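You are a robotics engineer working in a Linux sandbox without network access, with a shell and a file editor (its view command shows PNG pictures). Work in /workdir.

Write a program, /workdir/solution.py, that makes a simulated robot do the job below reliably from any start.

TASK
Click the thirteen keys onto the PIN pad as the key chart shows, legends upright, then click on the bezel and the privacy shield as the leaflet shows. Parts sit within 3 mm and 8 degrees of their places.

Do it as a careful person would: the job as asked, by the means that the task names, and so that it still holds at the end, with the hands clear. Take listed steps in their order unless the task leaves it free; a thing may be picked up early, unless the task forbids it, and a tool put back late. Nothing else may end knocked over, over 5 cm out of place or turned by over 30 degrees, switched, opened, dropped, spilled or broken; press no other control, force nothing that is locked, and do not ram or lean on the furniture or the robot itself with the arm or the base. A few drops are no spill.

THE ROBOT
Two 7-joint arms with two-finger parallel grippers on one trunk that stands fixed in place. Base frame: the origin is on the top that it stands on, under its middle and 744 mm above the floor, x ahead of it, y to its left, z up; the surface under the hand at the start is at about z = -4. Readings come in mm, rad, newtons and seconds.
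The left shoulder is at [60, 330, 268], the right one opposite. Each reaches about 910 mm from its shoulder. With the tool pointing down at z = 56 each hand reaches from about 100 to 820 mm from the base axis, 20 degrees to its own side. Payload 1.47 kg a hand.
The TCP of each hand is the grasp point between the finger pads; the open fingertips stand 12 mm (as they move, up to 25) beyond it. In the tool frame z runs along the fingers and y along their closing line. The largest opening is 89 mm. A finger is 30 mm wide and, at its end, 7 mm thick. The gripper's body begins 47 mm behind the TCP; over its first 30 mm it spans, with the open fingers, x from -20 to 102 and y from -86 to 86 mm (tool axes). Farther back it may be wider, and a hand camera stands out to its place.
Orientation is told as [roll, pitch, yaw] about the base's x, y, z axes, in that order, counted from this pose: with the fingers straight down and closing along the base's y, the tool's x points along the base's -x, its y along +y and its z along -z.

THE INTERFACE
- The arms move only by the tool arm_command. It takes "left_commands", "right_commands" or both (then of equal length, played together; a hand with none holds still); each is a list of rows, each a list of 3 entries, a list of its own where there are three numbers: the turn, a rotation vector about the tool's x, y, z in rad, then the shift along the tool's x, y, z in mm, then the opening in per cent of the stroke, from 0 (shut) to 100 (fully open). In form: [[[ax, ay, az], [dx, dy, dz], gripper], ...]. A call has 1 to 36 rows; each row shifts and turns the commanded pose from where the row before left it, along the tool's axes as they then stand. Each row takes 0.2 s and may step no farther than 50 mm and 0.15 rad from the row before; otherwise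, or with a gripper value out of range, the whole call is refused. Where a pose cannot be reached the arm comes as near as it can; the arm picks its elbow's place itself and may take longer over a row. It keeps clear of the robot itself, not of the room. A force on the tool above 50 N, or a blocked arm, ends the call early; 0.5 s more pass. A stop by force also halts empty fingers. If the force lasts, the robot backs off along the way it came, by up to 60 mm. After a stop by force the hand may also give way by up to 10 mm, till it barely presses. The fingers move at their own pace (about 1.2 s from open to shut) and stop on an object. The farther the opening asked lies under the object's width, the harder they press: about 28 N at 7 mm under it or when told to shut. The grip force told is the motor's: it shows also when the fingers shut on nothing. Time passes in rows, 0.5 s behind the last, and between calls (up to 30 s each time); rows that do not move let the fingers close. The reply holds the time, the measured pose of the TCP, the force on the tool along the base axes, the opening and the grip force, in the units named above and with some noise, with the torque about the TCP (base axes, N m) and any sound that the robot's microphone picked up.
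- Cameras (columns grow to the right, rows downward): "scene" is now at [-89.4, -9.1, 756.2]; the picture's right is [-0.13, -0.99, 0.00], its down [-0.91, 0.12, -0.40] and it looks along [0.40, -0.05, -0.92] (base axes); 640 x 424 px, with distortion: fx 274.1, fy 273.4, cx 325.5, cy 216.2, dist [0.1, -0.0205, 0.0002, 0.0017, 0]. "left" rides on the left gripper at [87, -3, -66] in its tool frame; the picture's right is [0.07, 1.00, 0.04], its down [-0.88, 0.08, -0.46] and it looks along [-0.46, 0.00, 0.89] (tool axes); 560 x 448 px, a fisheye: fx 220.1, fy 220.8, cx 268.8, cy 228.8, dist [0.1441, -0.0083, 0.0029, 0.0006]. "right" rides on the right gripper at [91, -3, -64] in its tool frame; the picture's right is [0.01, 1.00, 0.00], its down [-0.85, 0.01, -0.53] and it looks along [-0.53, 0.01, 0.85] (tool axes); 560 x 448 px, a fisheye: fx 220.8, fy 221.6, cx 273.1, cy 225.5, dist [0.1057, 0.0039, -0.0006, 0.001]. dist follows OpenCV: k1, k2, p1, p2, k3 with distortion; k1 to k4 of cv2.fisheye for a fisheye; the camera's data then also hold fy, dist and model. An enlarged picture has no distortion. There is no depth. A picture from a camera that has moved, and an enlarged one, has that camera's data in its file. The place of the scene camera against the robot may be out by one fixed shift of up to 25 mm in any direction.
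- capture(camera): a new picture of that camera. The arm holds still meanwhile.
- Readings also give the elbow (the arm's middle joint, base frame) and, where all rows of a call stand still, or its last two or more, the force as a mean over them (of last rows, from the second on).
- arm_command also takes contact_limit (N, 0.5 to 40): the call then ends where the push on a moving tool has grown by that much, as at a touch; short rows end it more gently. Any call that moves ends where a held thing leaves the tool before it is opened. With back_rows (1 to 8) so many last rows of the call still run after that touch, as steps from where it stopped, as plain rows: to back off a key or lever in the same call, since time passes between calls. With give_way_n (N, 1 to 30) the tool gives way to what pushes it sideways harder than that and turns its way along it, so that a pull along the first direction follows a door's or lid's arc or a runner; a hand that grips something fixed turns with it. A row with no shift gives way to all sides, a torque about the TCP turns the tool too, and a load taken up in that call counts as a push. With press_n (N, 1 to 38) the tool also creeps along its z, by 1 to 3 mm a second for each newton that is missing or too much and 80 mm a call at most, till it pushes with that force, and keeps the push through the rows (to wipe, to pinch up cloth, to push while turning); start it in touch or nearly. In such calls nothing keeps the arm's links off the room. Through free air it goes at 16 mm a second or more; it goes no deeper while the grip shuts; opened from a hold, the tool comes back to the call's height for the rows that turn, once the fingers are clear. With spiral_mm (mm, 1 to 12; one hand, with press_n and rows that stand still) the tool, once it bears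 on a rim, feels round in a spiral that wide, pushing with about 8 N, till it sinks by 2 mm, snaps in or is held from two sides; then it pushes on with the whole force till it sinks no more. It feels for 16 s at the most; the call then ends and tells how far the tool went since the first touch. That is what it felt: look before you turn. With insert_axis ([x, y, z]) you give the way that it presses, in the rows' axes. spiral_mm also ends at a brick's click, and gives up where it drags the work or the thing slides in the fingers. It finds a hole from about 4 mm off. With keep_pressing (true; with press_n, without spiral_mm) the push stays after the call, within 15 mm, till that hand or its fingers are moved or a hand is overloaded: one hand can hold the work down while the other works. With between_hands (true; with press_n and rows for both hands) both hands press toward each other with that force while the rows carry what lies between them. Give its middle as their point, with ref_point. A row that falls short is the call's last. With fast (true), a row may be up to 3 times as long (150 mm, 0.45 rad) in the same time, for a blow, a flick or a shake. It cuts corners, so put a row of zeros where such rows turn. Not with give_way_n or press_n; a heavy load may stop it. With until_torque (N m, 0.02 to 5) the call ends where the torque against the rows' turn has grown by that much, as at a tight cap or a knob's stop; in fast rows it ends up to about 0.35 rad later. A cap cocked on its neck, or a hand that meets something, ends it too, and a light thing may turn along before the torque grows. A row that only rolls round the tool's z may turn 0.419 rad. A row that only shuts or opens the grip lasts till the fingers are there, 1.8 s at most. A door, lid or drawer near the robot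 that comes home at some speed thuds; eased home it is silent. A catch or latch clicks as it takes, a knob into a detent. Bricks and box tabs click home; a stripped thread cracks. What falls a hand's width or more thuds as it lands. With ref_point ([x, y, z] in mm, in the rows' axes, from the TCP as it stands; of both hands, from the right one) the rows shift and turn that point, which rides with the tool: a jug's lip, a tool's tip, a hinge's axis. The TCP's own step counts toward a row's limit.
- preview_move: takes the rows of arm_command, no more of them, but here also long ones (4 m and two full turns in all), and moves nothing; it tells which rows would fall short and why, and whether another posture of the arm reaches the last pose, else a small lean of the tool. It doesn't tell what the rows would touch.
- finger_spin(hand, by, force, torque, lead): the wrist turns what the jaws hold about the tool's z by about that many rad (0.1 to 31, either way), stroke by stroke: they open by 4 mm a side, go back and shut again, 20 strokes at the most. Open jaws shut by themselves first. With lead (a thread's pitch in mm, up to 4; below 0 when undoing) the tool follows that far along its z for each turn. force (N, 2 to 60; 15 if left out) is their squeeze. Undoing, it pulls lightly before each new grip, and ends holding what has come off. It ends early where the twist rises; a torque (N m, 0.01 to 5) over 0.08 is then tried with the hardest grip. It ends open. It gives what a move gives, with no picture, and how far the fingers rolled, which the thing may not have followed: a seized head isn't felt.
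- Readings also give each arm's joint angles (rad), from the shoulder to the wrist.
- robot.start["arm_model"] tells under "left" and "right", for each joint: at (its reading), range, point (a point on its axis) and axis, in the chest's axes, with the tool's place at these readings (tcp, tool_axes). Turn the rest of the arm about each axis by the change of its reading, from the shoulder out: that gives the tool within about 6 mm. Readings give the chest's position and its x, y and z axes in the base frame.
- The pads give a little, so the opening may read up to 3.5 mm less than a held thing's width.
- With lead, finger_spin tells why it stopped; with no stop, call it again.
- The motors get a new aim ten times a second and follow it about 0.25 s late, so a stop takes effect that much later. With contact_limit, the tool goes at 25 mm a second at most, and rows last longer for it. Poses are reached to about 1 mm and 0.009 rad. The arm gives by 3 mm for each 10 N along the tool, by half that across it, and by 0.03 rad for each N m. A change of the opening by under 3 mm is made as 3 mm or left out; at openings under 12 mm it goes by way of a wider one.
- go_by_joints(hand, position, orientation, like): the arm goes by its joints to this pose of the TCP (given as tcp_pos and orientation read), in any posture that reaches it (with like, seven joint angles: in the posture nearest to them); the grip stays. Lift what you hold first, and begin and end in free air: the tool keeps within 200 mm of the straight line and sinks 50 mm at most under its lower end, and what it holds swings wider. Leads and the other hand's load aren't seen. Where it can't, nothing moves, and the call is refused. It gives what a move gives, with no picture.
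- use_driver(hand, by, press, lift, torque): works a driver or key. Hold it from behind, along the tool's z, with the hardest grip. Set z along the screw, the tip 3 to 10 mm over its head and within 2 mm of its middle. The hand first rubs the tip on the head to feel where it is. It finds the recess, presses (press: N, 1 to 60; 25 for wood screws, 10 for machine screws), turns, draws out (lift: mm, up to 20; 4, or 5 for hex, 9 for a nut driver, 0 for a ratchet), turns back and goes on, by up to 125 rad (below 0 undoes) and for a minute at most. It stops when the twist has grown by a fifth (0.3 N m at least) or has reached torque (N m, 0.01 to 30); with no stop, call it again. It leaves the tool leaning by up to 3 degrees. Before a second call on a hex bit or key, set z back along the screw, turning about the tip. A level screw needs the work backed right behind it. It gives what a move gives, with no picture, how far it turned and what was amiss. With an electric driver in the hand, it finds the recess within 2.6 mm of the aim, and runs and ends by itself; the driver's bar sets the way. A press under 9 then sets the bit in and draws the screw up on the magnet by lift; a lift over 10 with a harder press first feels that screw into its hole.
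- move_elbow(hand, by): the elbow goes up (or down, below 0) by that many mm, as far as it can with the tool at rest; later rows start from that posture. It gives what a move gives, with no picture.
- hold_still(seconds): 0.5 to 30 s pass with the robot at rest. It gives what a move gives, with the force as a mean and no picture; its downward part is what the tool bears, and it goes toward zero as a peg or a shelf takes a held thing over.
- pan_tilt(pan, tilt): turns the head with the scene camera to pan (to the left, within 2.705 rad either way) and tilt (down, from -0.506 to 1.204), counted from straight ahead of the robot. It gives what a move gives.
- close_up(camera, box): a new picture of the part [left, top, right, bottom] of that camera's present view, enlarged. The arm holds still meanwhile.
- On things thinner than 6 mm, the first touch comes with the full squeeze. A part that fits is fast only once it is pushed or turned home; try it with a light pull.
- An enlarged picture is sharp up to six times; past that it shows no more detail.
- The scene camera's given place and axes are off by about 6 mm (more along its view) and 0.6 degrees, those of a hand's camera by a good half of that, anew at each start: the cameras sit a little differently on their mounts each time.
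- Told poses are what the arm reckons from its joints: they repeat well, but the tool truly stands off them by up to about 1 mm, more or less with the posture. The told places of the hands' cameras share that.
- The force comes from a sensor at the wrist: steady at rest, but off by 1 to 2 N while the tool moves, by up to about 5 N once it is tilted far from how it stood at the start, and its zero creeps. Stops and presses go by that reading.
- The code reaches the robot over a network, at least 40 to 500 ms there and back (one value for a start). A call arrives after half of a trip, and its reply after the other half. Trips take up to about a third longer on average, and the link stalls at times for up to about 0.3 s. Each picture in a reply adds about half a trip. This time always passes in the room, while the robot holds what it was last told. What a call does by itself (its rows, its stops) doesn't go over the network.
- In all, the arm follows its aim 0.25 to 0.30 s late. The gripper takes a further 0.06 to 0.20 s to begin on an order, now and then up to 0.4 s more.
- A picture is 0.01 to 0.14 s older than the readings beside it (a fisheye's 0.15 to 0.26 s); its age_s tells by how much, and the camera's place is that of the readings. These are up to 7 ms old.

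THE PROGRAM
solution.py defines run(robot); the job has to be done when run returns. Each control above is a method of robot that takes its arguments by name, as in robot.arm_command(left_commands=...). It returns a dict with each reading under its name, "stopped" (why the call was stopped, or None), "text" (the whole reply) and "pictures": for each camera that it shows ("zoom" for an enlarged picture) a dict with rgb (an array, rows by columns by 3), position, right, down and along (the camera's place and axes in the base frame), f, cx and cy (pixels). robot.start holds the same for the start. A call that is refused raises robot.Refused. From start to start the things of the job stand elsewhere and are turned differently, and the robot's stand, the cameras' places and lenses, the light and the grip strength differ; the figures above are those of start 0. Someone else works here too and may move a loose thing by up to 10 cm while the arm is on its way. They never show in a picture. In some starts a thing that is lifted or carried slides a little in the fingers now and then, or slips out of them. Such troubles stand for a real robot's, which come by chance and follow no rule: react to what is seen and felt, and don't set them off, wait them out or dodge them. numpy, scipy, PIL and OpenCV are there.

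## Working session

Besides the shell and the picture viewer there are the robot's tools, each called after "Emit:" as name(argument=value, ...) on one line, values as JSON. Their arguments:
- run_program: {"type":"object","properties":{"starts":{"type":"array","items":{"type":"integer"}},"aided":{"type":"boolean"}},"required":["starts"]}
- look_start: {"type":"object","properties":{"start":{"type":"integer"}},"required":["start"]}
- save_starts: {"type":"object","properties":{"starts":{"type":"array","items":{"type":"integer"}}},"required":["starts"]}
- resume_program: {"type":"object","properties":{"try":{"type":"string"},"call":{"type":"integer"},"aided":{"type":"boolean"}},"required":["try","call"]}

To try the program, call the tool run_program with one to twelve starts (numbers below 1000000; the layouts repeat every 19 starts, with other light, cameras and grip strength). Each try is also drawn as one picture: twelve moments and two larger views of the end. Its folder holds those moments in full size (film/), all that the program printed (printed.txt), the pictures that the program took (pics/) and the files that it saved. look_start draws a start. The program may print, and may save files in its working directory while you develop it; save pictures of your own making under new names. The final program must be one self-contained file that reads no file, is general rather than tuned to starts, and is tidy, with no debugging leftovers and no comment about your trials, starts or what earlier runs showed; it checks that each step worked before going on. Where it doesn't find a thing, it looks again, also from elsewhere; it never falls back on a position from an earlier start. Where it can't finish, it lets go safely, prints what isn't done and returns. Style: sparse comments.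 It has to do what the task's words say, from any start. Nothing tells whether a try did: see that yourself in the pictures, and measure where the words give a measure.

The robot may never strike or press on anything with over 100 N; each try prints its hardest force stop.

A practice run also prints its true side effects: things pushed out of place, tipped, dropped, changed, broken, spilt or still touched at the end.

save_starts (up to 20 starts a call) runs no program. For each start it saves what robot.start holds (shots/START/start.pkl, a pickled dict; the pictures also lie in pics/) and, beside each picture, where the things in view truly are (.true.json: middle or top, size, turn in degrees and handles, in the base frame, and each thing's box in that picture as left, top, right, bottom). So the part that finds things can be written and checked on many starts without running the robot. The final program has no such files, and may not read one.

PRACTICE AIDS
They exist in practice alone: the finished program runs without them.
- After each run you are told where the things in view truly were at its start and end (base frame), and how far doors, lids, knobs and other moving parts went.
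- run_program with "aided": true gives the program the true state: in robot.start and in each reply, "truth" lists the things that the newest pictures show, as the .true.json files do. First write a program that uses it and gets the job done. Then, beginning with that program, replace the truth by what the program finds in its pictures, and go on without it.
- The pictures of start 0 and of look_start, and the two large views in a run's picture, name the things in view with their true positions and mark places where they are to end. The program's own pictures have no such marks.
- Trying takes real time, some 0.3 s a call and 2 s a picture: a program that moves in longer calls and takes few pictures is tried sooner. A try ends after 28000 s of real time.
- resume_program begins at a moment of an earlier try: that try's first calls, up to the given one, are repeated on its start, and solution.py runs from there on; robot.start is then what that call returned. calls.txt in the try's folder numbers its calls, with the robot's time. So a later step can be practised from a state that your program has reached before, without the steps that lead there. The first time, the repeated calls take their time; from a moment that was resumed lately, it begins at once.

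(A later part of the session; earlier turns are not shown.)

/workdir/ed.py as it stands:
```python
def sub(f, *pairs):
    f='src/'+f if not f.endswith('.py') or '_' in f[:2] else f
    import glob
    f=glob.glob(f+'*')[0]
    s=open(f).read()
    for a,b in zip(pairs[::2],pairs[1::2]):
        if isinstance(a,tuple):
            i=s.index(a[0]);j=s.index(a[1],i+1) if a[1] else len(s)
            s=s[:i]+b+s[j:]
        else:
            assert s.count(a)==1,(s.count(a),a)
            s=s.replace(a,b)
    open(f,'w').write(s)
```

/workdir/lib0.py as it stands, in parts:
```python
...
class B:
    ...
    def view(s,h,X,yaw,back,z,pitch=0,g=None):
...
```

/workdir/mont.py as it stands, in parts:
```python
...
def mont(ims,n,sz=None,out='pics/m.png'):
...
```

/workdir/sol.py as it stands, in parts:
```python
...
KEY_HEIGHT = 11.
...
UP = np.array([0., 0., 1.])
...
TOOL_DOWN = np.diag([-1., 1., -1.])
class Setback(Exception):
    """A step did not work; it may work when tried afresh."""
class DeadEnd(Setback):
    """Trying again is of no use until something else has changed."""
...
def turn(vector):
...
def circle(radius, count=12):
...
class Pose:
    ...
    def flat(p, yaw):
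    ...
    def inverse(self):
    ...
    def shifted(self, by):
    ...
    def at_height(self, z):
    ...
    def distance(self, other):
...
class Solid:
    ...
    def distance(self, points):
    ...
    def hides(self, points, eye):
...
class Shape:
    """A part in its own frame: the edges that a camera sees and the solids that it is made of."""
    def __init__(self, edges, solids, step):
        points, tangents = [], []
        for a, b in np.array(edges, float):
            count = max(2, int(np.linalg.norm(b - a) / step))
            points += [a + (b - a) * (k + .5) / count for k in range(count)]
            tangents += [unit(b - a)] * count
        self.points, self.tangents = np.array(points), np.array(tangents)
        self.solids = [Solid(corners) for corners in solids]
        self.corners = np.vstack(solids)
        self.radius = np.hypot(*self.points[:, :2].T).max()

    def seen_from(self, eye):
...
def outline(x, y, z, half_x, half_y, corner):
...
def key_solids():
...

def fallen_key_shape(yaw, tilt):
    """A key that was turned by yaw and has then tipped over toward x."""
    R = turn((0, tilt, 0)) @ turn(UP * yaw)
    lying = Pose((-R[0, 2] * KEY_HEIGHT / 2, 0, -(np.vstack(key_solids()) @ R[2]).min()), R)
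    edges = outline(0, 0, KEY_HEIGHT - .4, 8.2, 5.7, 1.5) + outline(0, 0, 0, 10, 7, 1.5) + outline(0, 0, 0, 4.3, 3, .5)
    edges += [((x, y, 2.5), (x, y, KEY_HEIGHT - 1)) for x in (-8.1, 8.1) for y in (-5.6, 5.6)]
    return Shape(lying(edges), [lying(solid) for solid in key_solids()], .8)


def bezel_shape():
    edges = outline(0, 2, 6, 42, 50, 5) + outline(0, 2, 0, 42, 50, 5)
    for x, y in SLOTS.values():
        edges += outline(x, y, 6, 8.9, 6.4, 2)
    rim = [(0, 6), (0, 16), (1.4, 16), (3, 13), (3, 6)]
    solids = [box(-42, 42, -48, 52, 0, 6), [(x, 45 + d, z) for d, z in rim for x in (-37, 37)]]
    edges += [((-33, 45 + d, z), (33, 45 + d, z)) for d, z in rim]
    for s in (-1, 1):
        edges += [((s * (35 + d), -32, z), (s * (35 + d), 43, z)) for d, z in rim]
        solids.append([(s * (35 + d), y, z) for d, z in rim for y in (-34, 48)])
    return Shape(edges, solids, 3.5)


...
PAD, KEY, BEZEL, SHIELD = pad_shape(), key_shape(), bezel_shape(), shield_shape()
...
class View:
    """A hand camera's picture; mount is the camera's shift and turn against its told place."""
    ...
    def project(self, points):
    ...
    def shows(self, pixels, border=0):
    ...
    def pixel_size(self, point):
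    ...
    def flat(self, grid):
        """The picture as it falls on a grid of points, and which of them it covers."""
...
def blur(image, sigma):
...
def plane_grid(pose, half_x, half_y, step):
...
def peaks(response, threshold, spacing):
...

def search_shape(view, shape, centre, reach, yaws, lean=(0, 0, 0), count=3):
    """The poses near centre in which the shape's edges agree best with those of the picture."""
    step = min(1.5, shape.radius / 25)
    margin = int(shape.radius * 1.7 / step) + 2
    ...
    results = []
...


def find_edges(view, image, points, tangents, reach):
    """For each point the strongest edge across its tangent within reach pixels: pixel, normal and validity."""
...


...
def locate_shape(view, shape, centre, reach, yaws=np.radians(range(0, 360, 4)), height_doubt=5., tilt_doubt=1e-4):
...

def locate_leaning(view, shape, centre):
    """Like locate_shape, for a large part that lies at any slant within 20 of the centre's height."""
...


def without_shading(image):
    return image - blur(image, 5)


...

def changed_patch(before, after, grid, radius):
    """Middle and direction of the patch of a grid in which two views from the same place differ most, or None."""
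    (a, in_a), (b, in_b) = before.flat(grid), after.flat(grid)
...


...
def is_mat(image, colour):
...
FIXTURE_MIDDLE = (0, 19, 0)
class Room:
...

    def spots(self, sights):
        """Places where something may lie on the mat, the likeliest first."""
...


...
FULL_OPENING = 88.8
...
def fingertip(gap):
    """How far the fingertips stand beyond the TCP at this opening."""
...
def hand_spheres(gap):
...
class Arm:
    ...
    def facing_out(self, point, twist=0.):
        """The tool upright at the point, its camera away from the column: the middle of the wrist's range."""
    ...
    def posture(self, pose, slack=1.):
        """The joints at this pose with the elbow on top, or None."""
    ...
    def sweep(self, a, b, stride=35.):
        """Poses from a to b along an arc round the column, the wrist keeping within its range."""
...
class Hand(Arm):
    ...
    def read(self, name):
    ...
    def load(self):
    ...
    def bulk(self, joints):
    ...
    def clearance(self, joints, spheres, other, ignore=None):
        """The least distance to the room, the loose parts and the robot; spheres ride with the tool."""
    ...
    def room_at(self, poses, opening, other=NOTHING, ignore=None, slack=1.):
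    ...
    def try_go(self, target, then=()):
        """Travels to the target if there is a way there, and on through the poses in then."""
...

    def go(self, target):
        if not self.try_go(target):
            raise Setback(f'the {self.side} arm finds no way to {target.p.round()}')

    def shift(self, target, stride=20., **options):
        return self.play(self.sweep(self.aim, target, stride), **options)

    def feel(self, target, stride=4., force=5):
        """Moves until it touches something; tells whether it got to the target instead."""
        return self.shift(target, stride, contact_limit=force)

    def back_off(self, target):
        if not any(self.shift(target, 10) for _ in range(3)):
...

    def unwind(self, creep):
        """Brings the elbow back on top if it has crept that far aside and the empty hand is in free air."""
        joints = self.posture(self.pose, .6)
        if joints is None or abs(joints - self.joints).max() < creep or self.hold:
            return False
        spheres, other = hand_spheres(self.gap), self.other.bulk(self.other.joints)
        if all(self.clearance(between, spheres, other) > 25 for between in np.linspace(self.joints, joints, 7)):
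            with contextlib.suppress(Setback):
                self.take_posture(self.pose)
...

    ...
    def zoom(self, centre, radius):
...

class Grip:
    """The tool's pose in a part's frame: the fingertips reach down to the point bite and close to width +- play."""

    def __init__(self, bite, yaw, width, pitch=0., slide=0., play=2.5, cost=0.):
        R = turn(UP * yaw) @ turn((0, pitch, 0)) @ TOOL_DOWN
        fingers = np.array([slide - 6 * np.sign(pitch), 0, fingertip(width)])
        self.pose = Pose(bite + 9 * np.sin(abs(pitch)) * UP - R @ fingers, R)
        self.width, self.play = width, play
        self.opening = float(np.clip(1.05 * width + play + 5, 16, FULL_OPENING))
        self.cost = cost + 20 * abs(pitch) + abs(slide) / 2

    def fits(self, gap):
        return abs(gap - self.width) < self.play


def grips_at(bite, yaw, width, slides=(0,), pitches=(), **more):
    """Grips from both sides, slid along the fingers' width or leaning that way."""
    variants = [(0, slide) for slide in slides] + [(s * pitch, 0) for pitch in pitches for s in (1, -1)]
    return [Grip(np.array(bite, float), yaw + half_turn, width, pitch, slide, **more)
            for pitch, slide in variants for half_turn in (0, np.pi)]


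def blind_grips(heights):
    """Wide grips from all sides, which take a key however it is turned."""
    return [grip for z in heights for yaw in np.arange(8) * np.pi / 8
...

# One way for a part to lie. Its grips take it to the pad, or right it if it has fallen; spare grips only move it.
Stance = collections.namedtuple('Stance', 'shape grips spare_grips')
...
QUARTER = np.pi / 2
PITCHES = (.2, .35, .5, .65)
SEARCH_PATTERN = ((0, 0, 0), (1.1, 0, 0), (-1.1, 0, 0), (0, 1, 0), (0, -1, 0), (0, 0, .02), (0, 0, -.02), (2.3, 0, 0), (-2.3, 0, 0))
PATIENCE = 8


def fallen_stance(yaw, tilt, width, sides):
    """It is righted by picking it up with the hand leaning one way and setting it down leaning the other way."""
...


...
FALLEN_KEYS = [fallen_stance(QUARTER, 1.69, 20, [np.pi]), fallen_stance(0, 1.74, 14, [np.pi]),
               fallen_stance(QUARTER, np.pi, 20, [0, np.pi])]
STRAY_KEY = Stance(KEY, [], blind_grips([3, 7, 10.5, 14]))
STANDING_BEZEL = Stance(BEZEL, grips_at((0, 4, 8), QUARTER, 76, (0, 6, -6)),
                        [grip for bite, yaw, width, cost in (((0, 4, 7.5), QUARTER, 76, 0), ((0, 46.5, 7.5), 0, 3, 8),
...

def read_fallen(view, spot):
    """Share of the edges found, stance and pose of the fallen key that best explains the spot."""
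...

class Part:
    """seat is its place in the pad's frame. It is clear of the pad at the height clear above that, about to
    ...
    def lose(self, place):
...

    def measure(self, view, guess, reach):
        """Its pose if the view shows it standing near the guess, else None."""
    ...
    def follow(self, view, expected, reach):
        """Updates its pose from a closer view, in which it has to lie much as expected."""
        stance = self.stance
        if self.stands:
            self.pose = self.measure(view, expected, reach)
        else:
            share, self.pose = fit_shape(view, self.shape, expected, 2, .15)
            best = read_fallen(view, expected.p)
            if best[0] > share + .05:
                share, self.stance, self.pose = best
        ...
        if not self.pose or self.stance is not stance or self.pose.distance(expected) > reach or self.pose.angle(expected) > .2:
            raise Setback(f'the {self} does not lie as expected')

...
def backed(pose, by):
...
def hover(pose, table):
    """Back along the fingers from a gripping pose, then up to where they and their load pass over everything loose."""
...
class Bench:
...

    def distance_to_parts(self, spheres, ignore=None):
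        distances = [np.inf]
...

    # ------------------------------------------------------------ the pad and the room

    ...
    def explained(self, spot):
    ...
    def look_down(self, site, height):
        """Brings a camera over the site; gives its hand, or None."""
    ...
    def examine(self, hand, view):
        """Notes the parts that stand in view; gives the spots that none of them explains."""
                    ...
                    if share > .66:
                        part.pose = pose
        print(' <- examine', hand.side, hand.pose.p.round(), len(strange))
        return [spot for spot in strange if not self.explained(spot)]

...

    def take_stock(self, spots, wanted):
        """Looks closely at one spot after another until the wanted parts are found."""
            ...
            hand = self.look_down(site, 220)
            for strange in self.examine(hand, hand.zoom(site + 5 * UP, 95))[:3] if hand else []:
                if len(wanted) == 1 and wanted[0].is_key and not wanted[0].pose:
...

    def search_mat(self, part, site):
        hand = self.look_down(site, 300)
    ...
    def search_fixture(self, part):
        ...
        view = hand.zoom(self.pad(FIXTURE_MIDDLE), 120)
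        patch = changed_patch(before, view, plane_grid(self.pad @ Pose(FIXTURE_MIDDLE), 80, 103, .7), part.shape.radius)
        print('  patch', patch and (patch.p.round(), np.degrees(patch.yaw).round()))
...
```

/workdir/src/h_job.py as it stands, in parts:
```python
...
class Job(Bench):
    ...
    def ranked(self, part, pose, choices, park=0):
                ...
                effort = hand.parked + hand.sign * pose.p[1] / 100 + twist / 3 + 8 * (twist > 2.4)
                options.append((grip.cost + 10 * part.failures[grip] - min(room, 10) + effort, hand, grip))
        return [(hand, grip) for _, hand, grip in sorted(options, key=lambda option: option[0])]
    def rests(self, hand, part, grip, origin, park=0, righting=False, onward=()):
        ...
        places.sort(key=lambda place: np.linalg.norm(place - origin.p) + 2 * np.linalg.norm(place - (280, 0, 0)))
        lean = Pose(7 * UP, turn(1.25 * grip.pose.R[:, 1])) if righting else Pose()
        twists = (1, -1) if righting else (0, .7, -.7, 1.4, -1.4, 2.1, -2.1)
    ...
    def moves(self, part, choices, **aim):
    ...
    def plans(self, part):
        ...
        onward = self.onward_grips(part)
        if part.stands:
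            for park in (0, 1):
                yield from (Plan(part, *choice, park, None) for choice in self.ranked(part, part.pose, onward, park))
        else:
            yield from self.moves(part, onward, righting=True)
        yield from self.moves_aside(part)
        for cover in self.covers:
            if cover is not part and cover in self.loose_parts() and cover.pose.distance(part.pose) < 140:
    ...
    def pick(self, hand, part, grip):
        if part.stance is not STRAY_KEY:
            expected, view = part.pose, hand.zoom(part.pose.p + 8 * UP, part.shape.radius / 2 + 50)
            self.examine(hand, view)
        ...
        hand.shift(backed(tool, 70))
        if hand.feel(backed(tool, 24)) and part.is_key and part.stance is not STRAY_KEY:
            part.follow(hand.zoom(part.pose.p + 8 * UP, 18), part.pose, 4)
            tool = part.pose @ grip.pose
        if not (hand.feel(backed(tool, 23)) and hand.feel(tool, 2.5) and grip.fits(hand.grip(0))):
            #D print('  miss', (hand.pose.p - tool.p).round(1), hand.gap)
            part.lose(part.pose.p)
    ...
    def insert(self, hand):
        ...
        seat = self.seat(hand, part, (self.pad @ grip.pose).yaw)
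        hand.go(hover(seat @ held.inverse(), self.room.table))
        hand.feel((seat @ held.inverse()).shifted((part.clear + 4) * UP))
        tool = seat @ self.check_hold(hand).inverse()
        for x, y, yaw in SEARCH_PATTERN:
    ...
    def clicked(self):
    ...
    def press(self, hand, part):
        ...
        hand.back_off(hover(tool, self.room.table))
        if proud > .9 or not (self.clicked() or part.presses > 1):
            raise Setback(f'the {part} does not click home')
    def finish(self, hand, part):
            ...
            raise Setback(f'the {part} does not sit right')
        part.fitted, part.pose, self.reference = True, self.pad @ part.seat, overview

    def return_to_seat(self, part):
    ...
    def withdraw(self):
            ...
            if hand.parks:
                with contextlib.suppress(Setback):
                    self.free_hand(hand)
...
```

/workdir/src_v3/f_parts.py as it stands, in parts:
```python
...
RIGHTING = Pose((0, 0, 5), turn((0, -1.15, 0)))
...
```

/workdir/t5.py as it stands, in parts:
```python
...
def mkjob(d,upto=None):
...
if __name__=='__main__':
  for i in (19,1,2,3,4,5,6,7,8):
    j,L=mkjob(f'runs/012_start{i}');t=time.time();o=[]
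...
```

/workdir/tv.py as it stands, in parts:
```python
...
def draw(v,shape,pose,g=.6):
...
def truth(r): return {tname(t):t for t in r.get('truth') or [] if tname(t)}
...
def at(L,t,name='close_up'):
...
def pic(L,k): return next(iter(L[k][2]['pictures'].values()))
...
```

```bash
cd /workdir && cat > t17.py <<'E'
from t5 import *
ims=[];seen=set()
for s in (20,22,23):
    d=f'runs/014_start{s}';job,L=mkjob(d)
    for k,(n,a,r) in enumerate(L):
        if n!='close_up': continue
        h=job.hands[a['camera']=='left'];v=View(pic(L,k),h.mount)
        for nm,T in truth(r).items():
            c=np.array(T['centre'],float)
            if T['tilt']>60 and c[2]<8 and v.pixel_size(c)<.125 and v.shows(v.project(c),150) and (s,nm,T['tilt']) not in seen:
                seen.add((s,nm,T['tilt']));st=FALLEN_KEYS[{97:0,100:1}.get(T['tilt'],2)]
                sh,p=locate_shape(v,st.shape,np.r_[c[:2],job.room.table],4,np.radians(range(0,360,8)),.15)
                u,w=v.project(c).astype(int);ims.append(draw(v,st.shape,p,.9)[w-150:w+150,u-150:u+150])
mont(ims[:15],5)
E
python3 t17.py
```

```text
(no output)
```

View /workdir/pics/m.png

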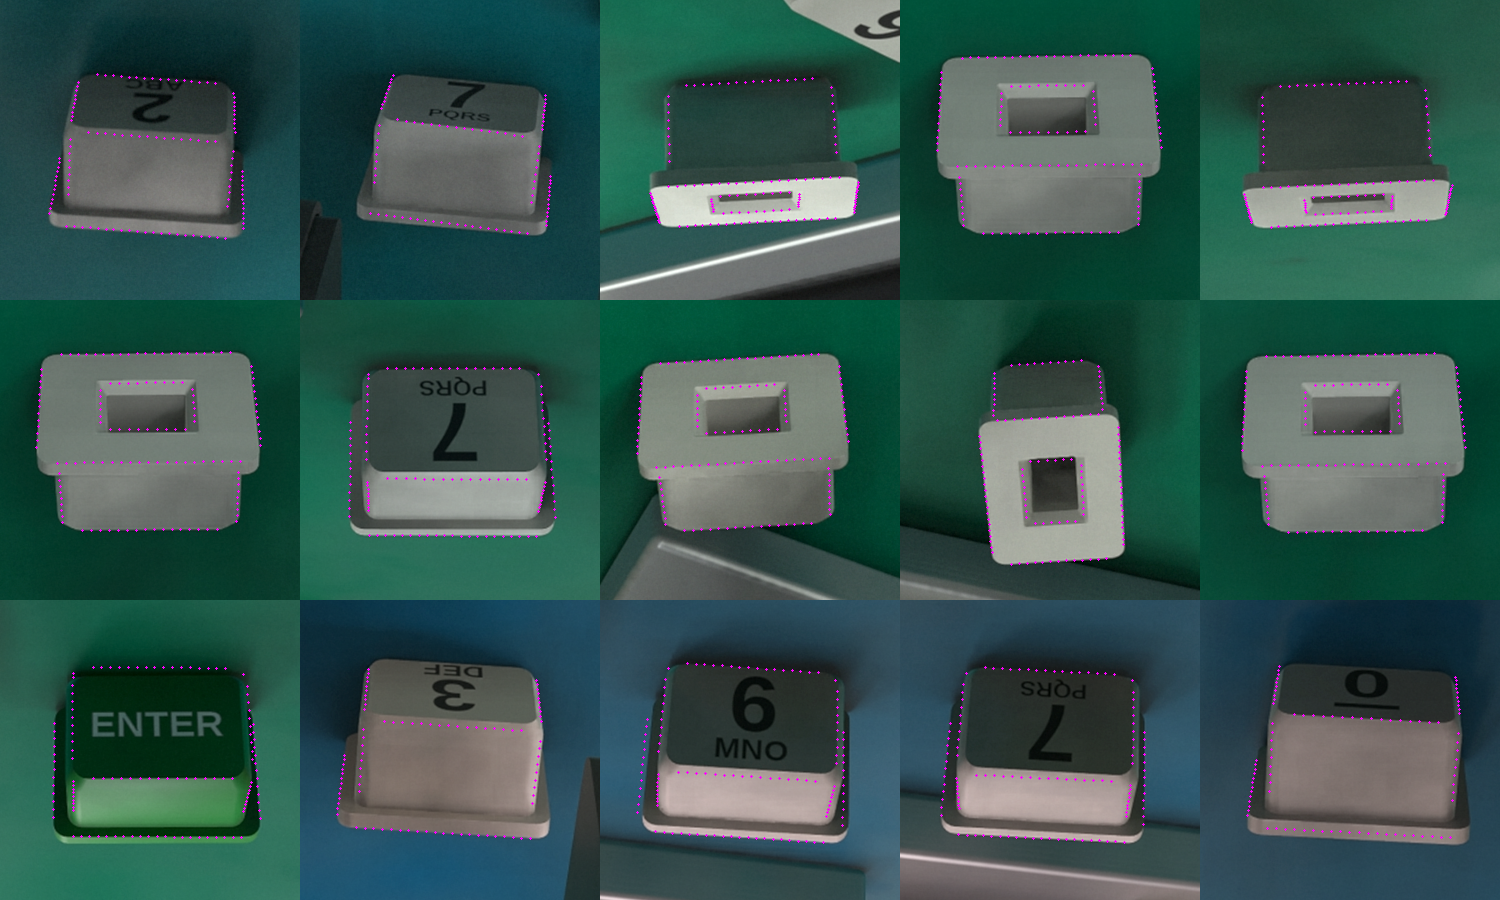

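```bash
cd /workdir && cat > e1.py <<'E'
from ed import sub
sub('a_', """        self.radius = np.hypot(*self.points[:, :2].T).max()
""", """        self.middle = (self.corners.min(0) + self.corners.max(0)) / 2
        self.radius = np.hypot(*self.points[:, :2].T).max()
""",
("def fallen_key_shape(yaw, tilt):", "def bezel_shape"),
'''def fallen_key_shape(lying=Pose()):
    """A key with the edges that show from any side."""
    edges = outline(0, 0, KEY_HEIGHT - .3, 8.1, 5.6, 1.5) + outline(0, 0, .3, 10, 7, 1.5) + outline(0, 0, 0, 4.2, 2.9, .5)
    edges += [((x, y, 2.5), (x, y, KEY_HEIGHT - 1)) for x in (-8.1, 8.1) for y in (-5.6, 5.6)]
    return Shape(lying(edges), [lying(solid) for solid in key_solids()], .8)


''')
sub('b_', ("def search_shape(", "def find_edges"),
'''class EdgeMap:
    """The directions of a picture's edges, as they fall on the level plane through centre."""

    def __init__(self, view, shape, centre, reach):
        self.eye, self.shape, self.centre = view.eye, shape, centre
        self.step = step = min(1.5, shape.radius / 25)
        self.margin = margin = int(shape.radius * 1.7 / step) + 2
        grid = plane_grid(Pose(centre), reach + margin * step, reach + margin * step, step)
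        self.places = grid[margin:-margin, margin:-margin]
        image, shown = view.flat(grid)
        image = blur(np.sqrt(image + 10), .6)
        slope = cv2.Sobel(image, -1, 1, 0) + 1j * cv2.Sobel(image, -1, 0, 1)
        doubled = -(slope ** 2).sum(-1) * shown
        doubled = blur(np.dstack([doubled.real, doubled.imag]), .6)
        self.field = doubled / (np.linalg.norm(doubled, axis=-1, keepdims=True) + 12)

    def shadows(self, points):
        """Where the points are seen on the plane, in steps from the centre."""
        rays = points - self.eye
        return (self.eye + rays * (self.centre[2] - self.eye[2]) / rays[:, 2:] - self.centre)[:, :2] / self.step

    def cells(self, points, half):
        return tuple(np.clip(np.round(self.shadows(points)).astype(int) + half, 0, 2 * half).T[::-1])

    def agreement(self, pose):
        """How well the shape's edges agree when it is shifted from this pose at the centre to each of the places."""
        points, tangents = self.shape.seen_from(pose.inverse()(self.eye))
        angle = 2 * np.arctan2(*(self.shadows(pose(points + tangents)) - self.shadows(pose(points))).T[::-1])
        template = np.zeros((2 * self.margin + 1, 2 * self.margin + 1, 2), np.float32)
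        np.add.at(template, self.cells(pose(points), self.margin), np.stack([np.cos(angle), np.sin(angle)], 1) / len(points))
        return cv2.matchTemplate(self.field, template, cv2.TM_CCORR)


def distinct(results, count, angle):
    """The best of the scored poses that differ in their turn."""
    best = []
    for score, pose in sorted(results, key=lambda result: -result[0]):
        if len(best) < count and all(pose.angle(other) > angle for _, other in best):
            best.append((score, pose))
    return best


def search_shape(view, shape, centre, reach, yaws):
    """The level poses near centre in which the shape's edges agree best with those of the picture."""
    edges, results = EdgeMap(view, shape, centre, reach), []
    for yaw in yaws:
        _, score, _, (u, v) = cv2.minMaxLoc(edges.agreement(Pose.flat(centre, yaw)))
        results.append((score, Pose.flat(edges.places[v, u], yaw)))
    return distinct(results, 3, .25)


def attitudes(tilt, yaw, step):
    """Evenly spread turns up to this tilt and yaw."""
    leans = [lean for angle in np.arange(0, tilt + step / 2, step)
             for lean in circle(angle, max(1, round(2 * np.pi * np.sin(angle) / step)))]
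    return [turn(lean) @ turn(UP * angle) for lean in leans for angle in np.arange(0, yaw - step / 2, step)]


def locate_anyhow(views, shape, places, turns):
    """Agreement and pose of a shape that is seen from several sides, with its middle at one of the places."""
    centre = (places.min(0) + places.max(0)) / 2
    reach = np.ptp(places, axis=0) / 2
    maps = [EdgeMap(view, shape, centre, reach[:2].max() + .7 * reach[2]) for view in views]
    cells = [np.ravel_multi_index(edges.cells(places, len(edges.places) // 2), edges.places.shape[:2]) for edges in maps]

    def best_place(R):
        pose = Pose(-R @ shape.middle, R)
        scores = sum(edges.agreement(pose.shifted(centre)).take(cell) for edges, cell in zip(maps, cells)) / len(maps)
        return scores.max(), pose.shifted(places[scores.argmax()])

    results = map(best_place, turns)
    for count, spread in ((16, .1), (6, .05), (3, .025)):
        results = [best_place(turn(change) @ pose.R) for _, pose in distinct(results, count, spread)
                   for change in itertools.product((0, spread, -spread), repeat=3)]
    return distinct(results, 1, 0)[0]


''',
("def locate_leaning(", "def without_shading"), "",
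("\ndef changed_patch(", None),
'''def changed_places(before, after, grid, radius):
    """The grid's points round which two views from the same place differ, the most changed first."""
    (a, in_a), (b, in_b) = before.flat(grid), after.flat(grid)
    ratio = np.log((blur(b, 1) + 30) / (blur(a, 1) + 30))
    ratio -= np.median(ratio[in_a & in_b], 0)
    changed = (abs(ratio).max(-1) / .15 - .5).clip(0, 1) * (in_a & in_b)
    sigma = .4 * radius / np.linalg.norm(grid[0, 1] - grid[0, 0])
    return [grid[cell] for cell in peaks(blur(changed, sigma), .25, int(5 * sigma))]
''')
sub('c_', """    def spots(self, sights):""", '''    def hides(self, point, eye):
        return self.distance(np.linspace(point, eye, 80)).min() < 2.5

    def spots(self, sights):''')
sub('e_', ("    def go(self, target):", "    def shift("),
'''    def go(self, target):
        """Travels to the target, if need be with halts on the way at which the elbow is set right."""
        for _ in range(3):
            if self.try_go(target):
                return
            way = self.sweep(self.pose, target)
            halt = way[len(way) // 2]
            if not any(self.try_go(halt.at_height(z)) for z in (max(halt.p[2], 270), 400)):
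                break
        raise Setback(f'the {self.side} arm finds no way to {target.p.round()}')

''',
("    def unwind(self, creep):", "            with contextlib"),
'''    def unwind(self, creep):
        """Brings the elbow back on top if it has crept that far aside and the hand is in free air."""
        joints = self.posture(self.pose, .6)
        if joints is None or abs(joints - self.joints).max() < creep:
            return False
        spheres, other = np.vstack([hand_spheres(self.gap), self.load()]), self.other.bulk(self.other.joints)
        if all(self.clearance(between, spheres, other) > 15 for between in np.linspace(self.joints, joints, 7)[1:]):
''')
sub('f_', ("class Grip:", "# One way for a part to lie"),
'''class Grip:
    """The tool's pose in a part's frame. The fingers close to width +- play, with their ends running through
    the point bite, slide away from their middle."""

    def __init__(self, bite, yaw, width, pitch=0., slide=0., play=2.5, cost=0.):
        R = turn(UP * yaw) @ turn((0, pitch, 0)) @ TOOL_DOWN
        self.pose = Pose(bite - R @ (slide, 0, fingertip(width)), R)
        self.width, self.play = width, play
        self.opening = float(np.clip(1.05 * width + play + 5, 16, FULL_OPENING))
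        self.cost = cost + 20 * abs(pitch) + abs(slide) / 2
        self.kind = round(width / 3), round(bite[2]), pitch, slide

    def fits(self, gap):
        return abs(gap - self.width) < self.play


def grips_at(bite, yaw, width, slides=(0,), pitches=(), corner=9, **more):
    """Grips from both sides that reach down to the bite: slid along the fingers' width, or leaning near their corner."""
    variants = [(0, slide) for slide in slides] + [(s * pitch, s * (corner - 15)) for pitch in pitches for s in (1, -1)]
    return [Grip(bite + corner * np.sin(abs(pitch)) * UP, yaw + half_turn, width, pitch, slide, **more)
            for pitch, slide in variants for half_turn in (0, np.pi)]


''',
"PATIENCE = 8", "RIGHTING = 1.25\nPATIENCE = 8",
("def fallen_stance(", "STANDING_BEZEL ="),
'''KEY_SIDES = ((0, 12), (QUARTER, 17))
STANDING_KEY = Stance(KEY, [grip for yaw, width in KEY_SIDES for grip in grips_at((0, 0, 7), yaw, width, (0, 6, -6))],
                      [grip for yaw, width in KEY_SIDES for z, cost in ((3, 0), (9.2, 20))
                       for grip in grips_at((0, 0, z), yaw, width, (0, 6, -6, 11, -11), PITCHES, cost=cost)])
''',
("def read_fallen(", "class Part:"),
'''def fallen_key(pose):
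    """Stance and level pose of a key that lies anyhow. It is righted by being picked up with the hand leaning
    one way and set down with the hand leaning the other way."""
    corners = pose(KEY.corners)
    level = Pose(pose(KEY.middle)).at_height(corners[:, 2].min())
    grips, spare_grips = [], []
    for axis in pose.R.T[abs(pose.R[2]) < .72]:
        yaw, width = np.arctan2(-axis[0], axis[1]), np.ptp(corners @ axis) - 1
        for grip in (Grip(8 * UP, side, width, -.6, 3, play=4) for side in (yaw, yaw + np.pi)):
            if Pose(R=turn(RIGHTING * grip.pose.R[:, 1]) @ pose.R).tilt < pose.tilt - 1:
                grips.append(grip)
        for z in np.linspace(3, np.ptp(corners[:, 2]) - 1.5, 5):
            spare_grips += grips_at(z * UP, yaw, width, (0, 7, -7, 13, -13), (.35, .6), 4, play=4, cost=z + 25 * abs(axis[2]))
    return Stance(fallen_key_shape(level.inverse() @ pose), grips, spare_grips), level


''',
("        stance = self.stance\n", "            raise Setback(f'the {self} does not lie"),
'''        self.pose = self.measure(view, expected, reach)
        if not self.pose:
            self.lose(expected.p)
        if not self.pose or self.pose.distance(expected) > reach or self.pose.angle(expected) > .2:
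''',
"    def measure(self, view, guess, reach):", '''    def find_astray(self, views, places):
        """Notes how it lies if views from several sides show it with its middle at one of the places."""
        if self.is_key:
            score, pose = locate_anyhow(views, fallen_key_shape(), places, attitudes(np.pi, np.pi, np.pi / 12))
            if score > .55:
                self.stance, self.pose = fallen_key(pose)
        else:
            score, pose = locate_anyhow(views, self.shape, places, attitudes(.7, 2 * np.pi, np.pi / 20))
            if score > .4:
                self.stance, self.pose = self.standing._replace(grips=[]), pose
        #D print('  astray', self.name, round(score, 2), pose(self.standing.shape.middle).round(1), np.degrees([pose.yaw, pose.tilt]).round(), len(views), len(places))

    def measure(self, view, guess, reach):''')
sub('g_', ("    def distance_to_parts(", "    # ------------------------------------------------------------ the pad and"),
'''    def placed(self, ignore=None):
        return [(PAD, self.pad)] + [(part.shape, part.pose) for part in self.parts if part.pose and part is not ignore]

    def distance_to_parts(self, spheres, ignore=None):
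        distances = [np.inf]
        for shape, pose in self.placed(ignore):
            near = spheres[np.linalg.norm(spheres[:, :3] - pose.p, axis=1) - spheres[:, 3] < shape.radius + 40]
            if len(near):
                distances.append((shape.distance(pose.inverse()(near[:, :3])) - near[:, 3]).min())
        return min(distances)

''',
"""                        part.pose = pose
        #D print(' <- ex""", """                        part.stance, part.pose = part.standing, pose
        #D print(' <- ex""",
("        return [spot for spot in strange if not self.explained(spot)]", "    def take_stock"),
'''        return [spot for spot in strange if not self.explained(spot) and not self.room.hides(spot + 5 * UP, view.eye)]

    def resting_places(self, part, site):
        """Where near the site the middle of a part may be that has fallen there."""
        reach, step, heights = (13, .5, np.arange(4, 56)) if part.is_key else (45, 1.5, np.arange(6, 72, 2))
        places = np.vstack([plane_grid(Pose(site).at_height(self.room.table + z), reach, reach, step).reshape(-1, 3)
                            for z in heights])
        gap = np.min([places[:, 2] - self.room.table, self.room.distance(places)]
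                     + [shape.distance(pose.inverse()(places)) for shape, pose in self.placed()], 0)
        return places[(gap > 3.5) & (gap < 11)] if part.is_key else places

    def inspect(self, part, site):
        """Looks at the site from all round for the part, however it may lie."""
        hand = None if part.pose else self.look_down(site, 220)
        if not hand:
            return
        views, places = [], self.resting_places(part, site)
        for twist in (0, -2.2, -1.1, 1.1, 2.2):
            poses = [hand.facing_out(site + z * UP, twist) @ Pose((out, 0, 0)) for z, out in ((160, 45), (160, 0), (290, 40))]
            if any(hand.room_at([pose], FULL_OPENING) > 15 and hand.try_go(pose) for pose in poses) or not views:
                views.append(hand.zoom(site, 3 * part.shape.radius if part.is_key else 115))
        #D print('  inspect', site.round(1), self.state['t'])
        if len(views) > 1 and len(places):
            part.find_astray(views, places)

''',
("            for strange in self.examine(hand, hand.zoom(site", "    def search_mat"),
'''            strange = self.examine(hand, hand.zoom(site + 5 * UP, 95)) if hand else []
            if len(wanted) == 1 and strange:
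                for place in strange[:2] if wanted[0].is_key else [np.mean(strange, 0)]:
                    self.inspect(wanted[0], place + 5 * UP)

''',
("        patch = changed_patch(", None),
'''        grid = plane_grid(self.pad @ Pose(FIXTURE_MIDDLE), 80, 103, .7)
        places = [place for place in changed_places(before, view, grid, part.shape.radius)
                  if not (part.is_key and any(key.fitted and key.pose.distance(Pose(place)) < 4 for key in self.keys))]
        #D print('  patch', [p.round().tolist() for p in places])
        for place in places[:3]:
            self.inspect(part, place)

    def search_cover(self, key, cover):
        """Looks for a key on or in a loose cover, which is much darker."""
        hand = self.look_down(cover.pose.p, 220)
        if hand:
            grid = plane_grid(cover.pose.shifted(10 * UP), 56, 62, 1)
            image, shown = hand.zoom(cover.pose.p, 95).flat(grid)
            brightness = blur(image.max(-1) * (shown & ~is_mat(image, hand.mat)), 4)
            for cell in peaks(brightness - blur(brightness, 10), 8, 21)[:2]:
                self.inspect(key, grid[cell])

    def searches(self, part):
        """The ways of looking for a part, the most promising first."""
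        fixture = [(self.search_fixture,)]
        if part.lost_at is None:
            yield from fixture
        else:
            near = [(self.search_mat, part.lost_at)]
            yield from fixture + near if self.pad.distance(Pose(part.lost_at)) < 90 else near + fixture
        yield from ((self.search_cover, cover) for cover in self.covers if part.is_key and cover.pose)
        yield from ((self.search_mat, np.array([300, y, self.room.table])) for y in (0, -280, 280))

    def search(self, part):
        for look, *where in self.searches(part):
            look(part, *where)
            if part.pose:
                return
        self.take_stock(list(self.room.grid[::48, ::48][self.room.open[::48, ::48]]), [part])
        if not part.pose:
            raise DeadEnd(f'the {part} is nowhere to be seen')
''')
s=open('src/h_job.py').read().replace('failures[grip]','failures[grip.kind]');open('src/h_job.py','w').write(s)
sub('h_', "turn(1.25 * grip", "turn(RIGHTING * grip",
"""        else:
            yield from self.moves(part, onward, righting=True)
""", """        elif part.pose.p[2] < self.room.table + 3:
            yield from self.moves(part, onward, righting=True)
""",
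"        if part.stance is not STRAY_KEY:\n", "        if part.stands:\n",
"part.is_key and part.stance is not STRAY_KEY:", "part.is_key and part.stands:",
("        if not (hand.feel(backed(tool, 23)) and", "            #D print('  miss'"),
'''        if not (hand.feel(backed(tool, 23)) and hand.feel(tool, 2.5 if part.stands else 1)):
            hand.back_off(backed(hand.pose, .7))
        if np.linalg.norm(hand.pose.p - tool.p) > (2.5 if part.stands else 5) or not grip.fits(hand.grip(0)):
''',
"""        hand.go(hover(seat @ held.inverse(), self.room.table))
        hand.feel((seat @ held.inverse()).shifted((part.clear + 4) * UP))
""", """        hand.go((seat @ held.inverse()).shifted((part.clear + 9) * UP))
""",
"""        if proud > .9 or not (self.clicked() or part.presses > 1):""", """        if not (-1.6 < proud < .9 and (self.clicked() or part.presses > 1)):""",
"""        part.fitted, part.pose, self.reference = True, self.pad @ part.seat, overview
""", """        part.fitted, part.pose = True, self.pad @ part.seat
        if all(key.pose and key.stands for key in self.keys):
            self.reference = overview
""")
E
python3 e1.py && python3 build.py && sed -i 's/for i in (19,1,2,3,4,5,6,7,8)/for i in map(int,sys.argv[1:])/' t5.py && (for g in "19 1 2" "3 4 5" "6 7 8"; do python3 t5.py $g & done; wait); nproc; grep -n "STRAY\|FALLEN\|blind" src/*.py
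```

```text
19 1:r 2:r 3:l 4:r 5:rP 6:l 7:l 8:l 9:r 0:l CANCEL:l CLEAR:r ENTER:l bezel:rc3 shield:l 9
1 1:r 2:rc16[ 106. -238.]w12->[210. -90.] 3:r 4:l 5:r 6:l 7:r 8:l 9:r 0:lc7[248. 402.]w12->[250. -50.] CANCEL:lc3 CLEAR:r ENTER:r bezel:r shield:r 16
2 1:rc6[456.  46.]w17->[210. -10.] 2:r 3:rc3 4:r 5:r 6:l 7:r 8:r 9:l 0:l CANCEL:rc3 CLEAR:lc3 ENTER:l bezel:l shield:r 12
3 1:l 2:r 3:r 4:r 5:r 6:l 7:l 8:l 9:l 0:r CANCEL:rc3 CLEAR:rc7[448. -18.]w12->[210. -10.] ENTER:l bezel:rP shield:r 10
4 1:r 2:l 3:r 4:rc3 5:r 6:r 7:rc3 8:r 9:r 0:lc3P CANCEL:l CLEAR:r ENTER:l bezel:lc21[119. 211.]w3->[250. 110.] shield:r 11
5 1:rP 2:lP 3:r 4:l 5:l 6:r 7:rc10[ 244. -392.]w12->[290.  30.] 8:l 9:l 0:r CANCEL:r CLEAR:l ENTER:r bezel:l shield:r 12
6 1:rP 2:l 3:l 4:r 5:rP 6:l 7:r 8:l 9:l 0:r CANCEL:rc3 CLEAR:rc3 ENTER:r bezel:l shield:r 8
7 1:lc13[93.  5.]w17->[210. -10.] 2:r 3:lc36[141. 284.]w17->[290.  70.] 4:r 5:r 6:r 7:rP 8:rP 9:lc6[420.  72.]w17->[290.  70.] 0:rP CANCEL:r CLEAR:r ENTER:l bezel:l shield:rc7[ 284. -394.]w82.6->[ 210. -170.] 23
8 1:rP 2:l 3:l 4:rc3P 5:l 6:l 7:rc3 8:rP 9:rc20[442. -13.]w12->[210. -10.] 0:r CANCEL:l CLEAR:l ENTER:l bezel:r shield:r 9
2
src/h_job.py:74:            #D print(part, 'plan', hand.side, 'w', grip.width, 'cost', round(grip.cost), 'park', park, part.pose.p.round(), ([STRAY_KEY] + FALLEN_KEYS + [part.stance]).index(part.stance), 'move' if plan.rests else '', 't', self.state['t'])
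```

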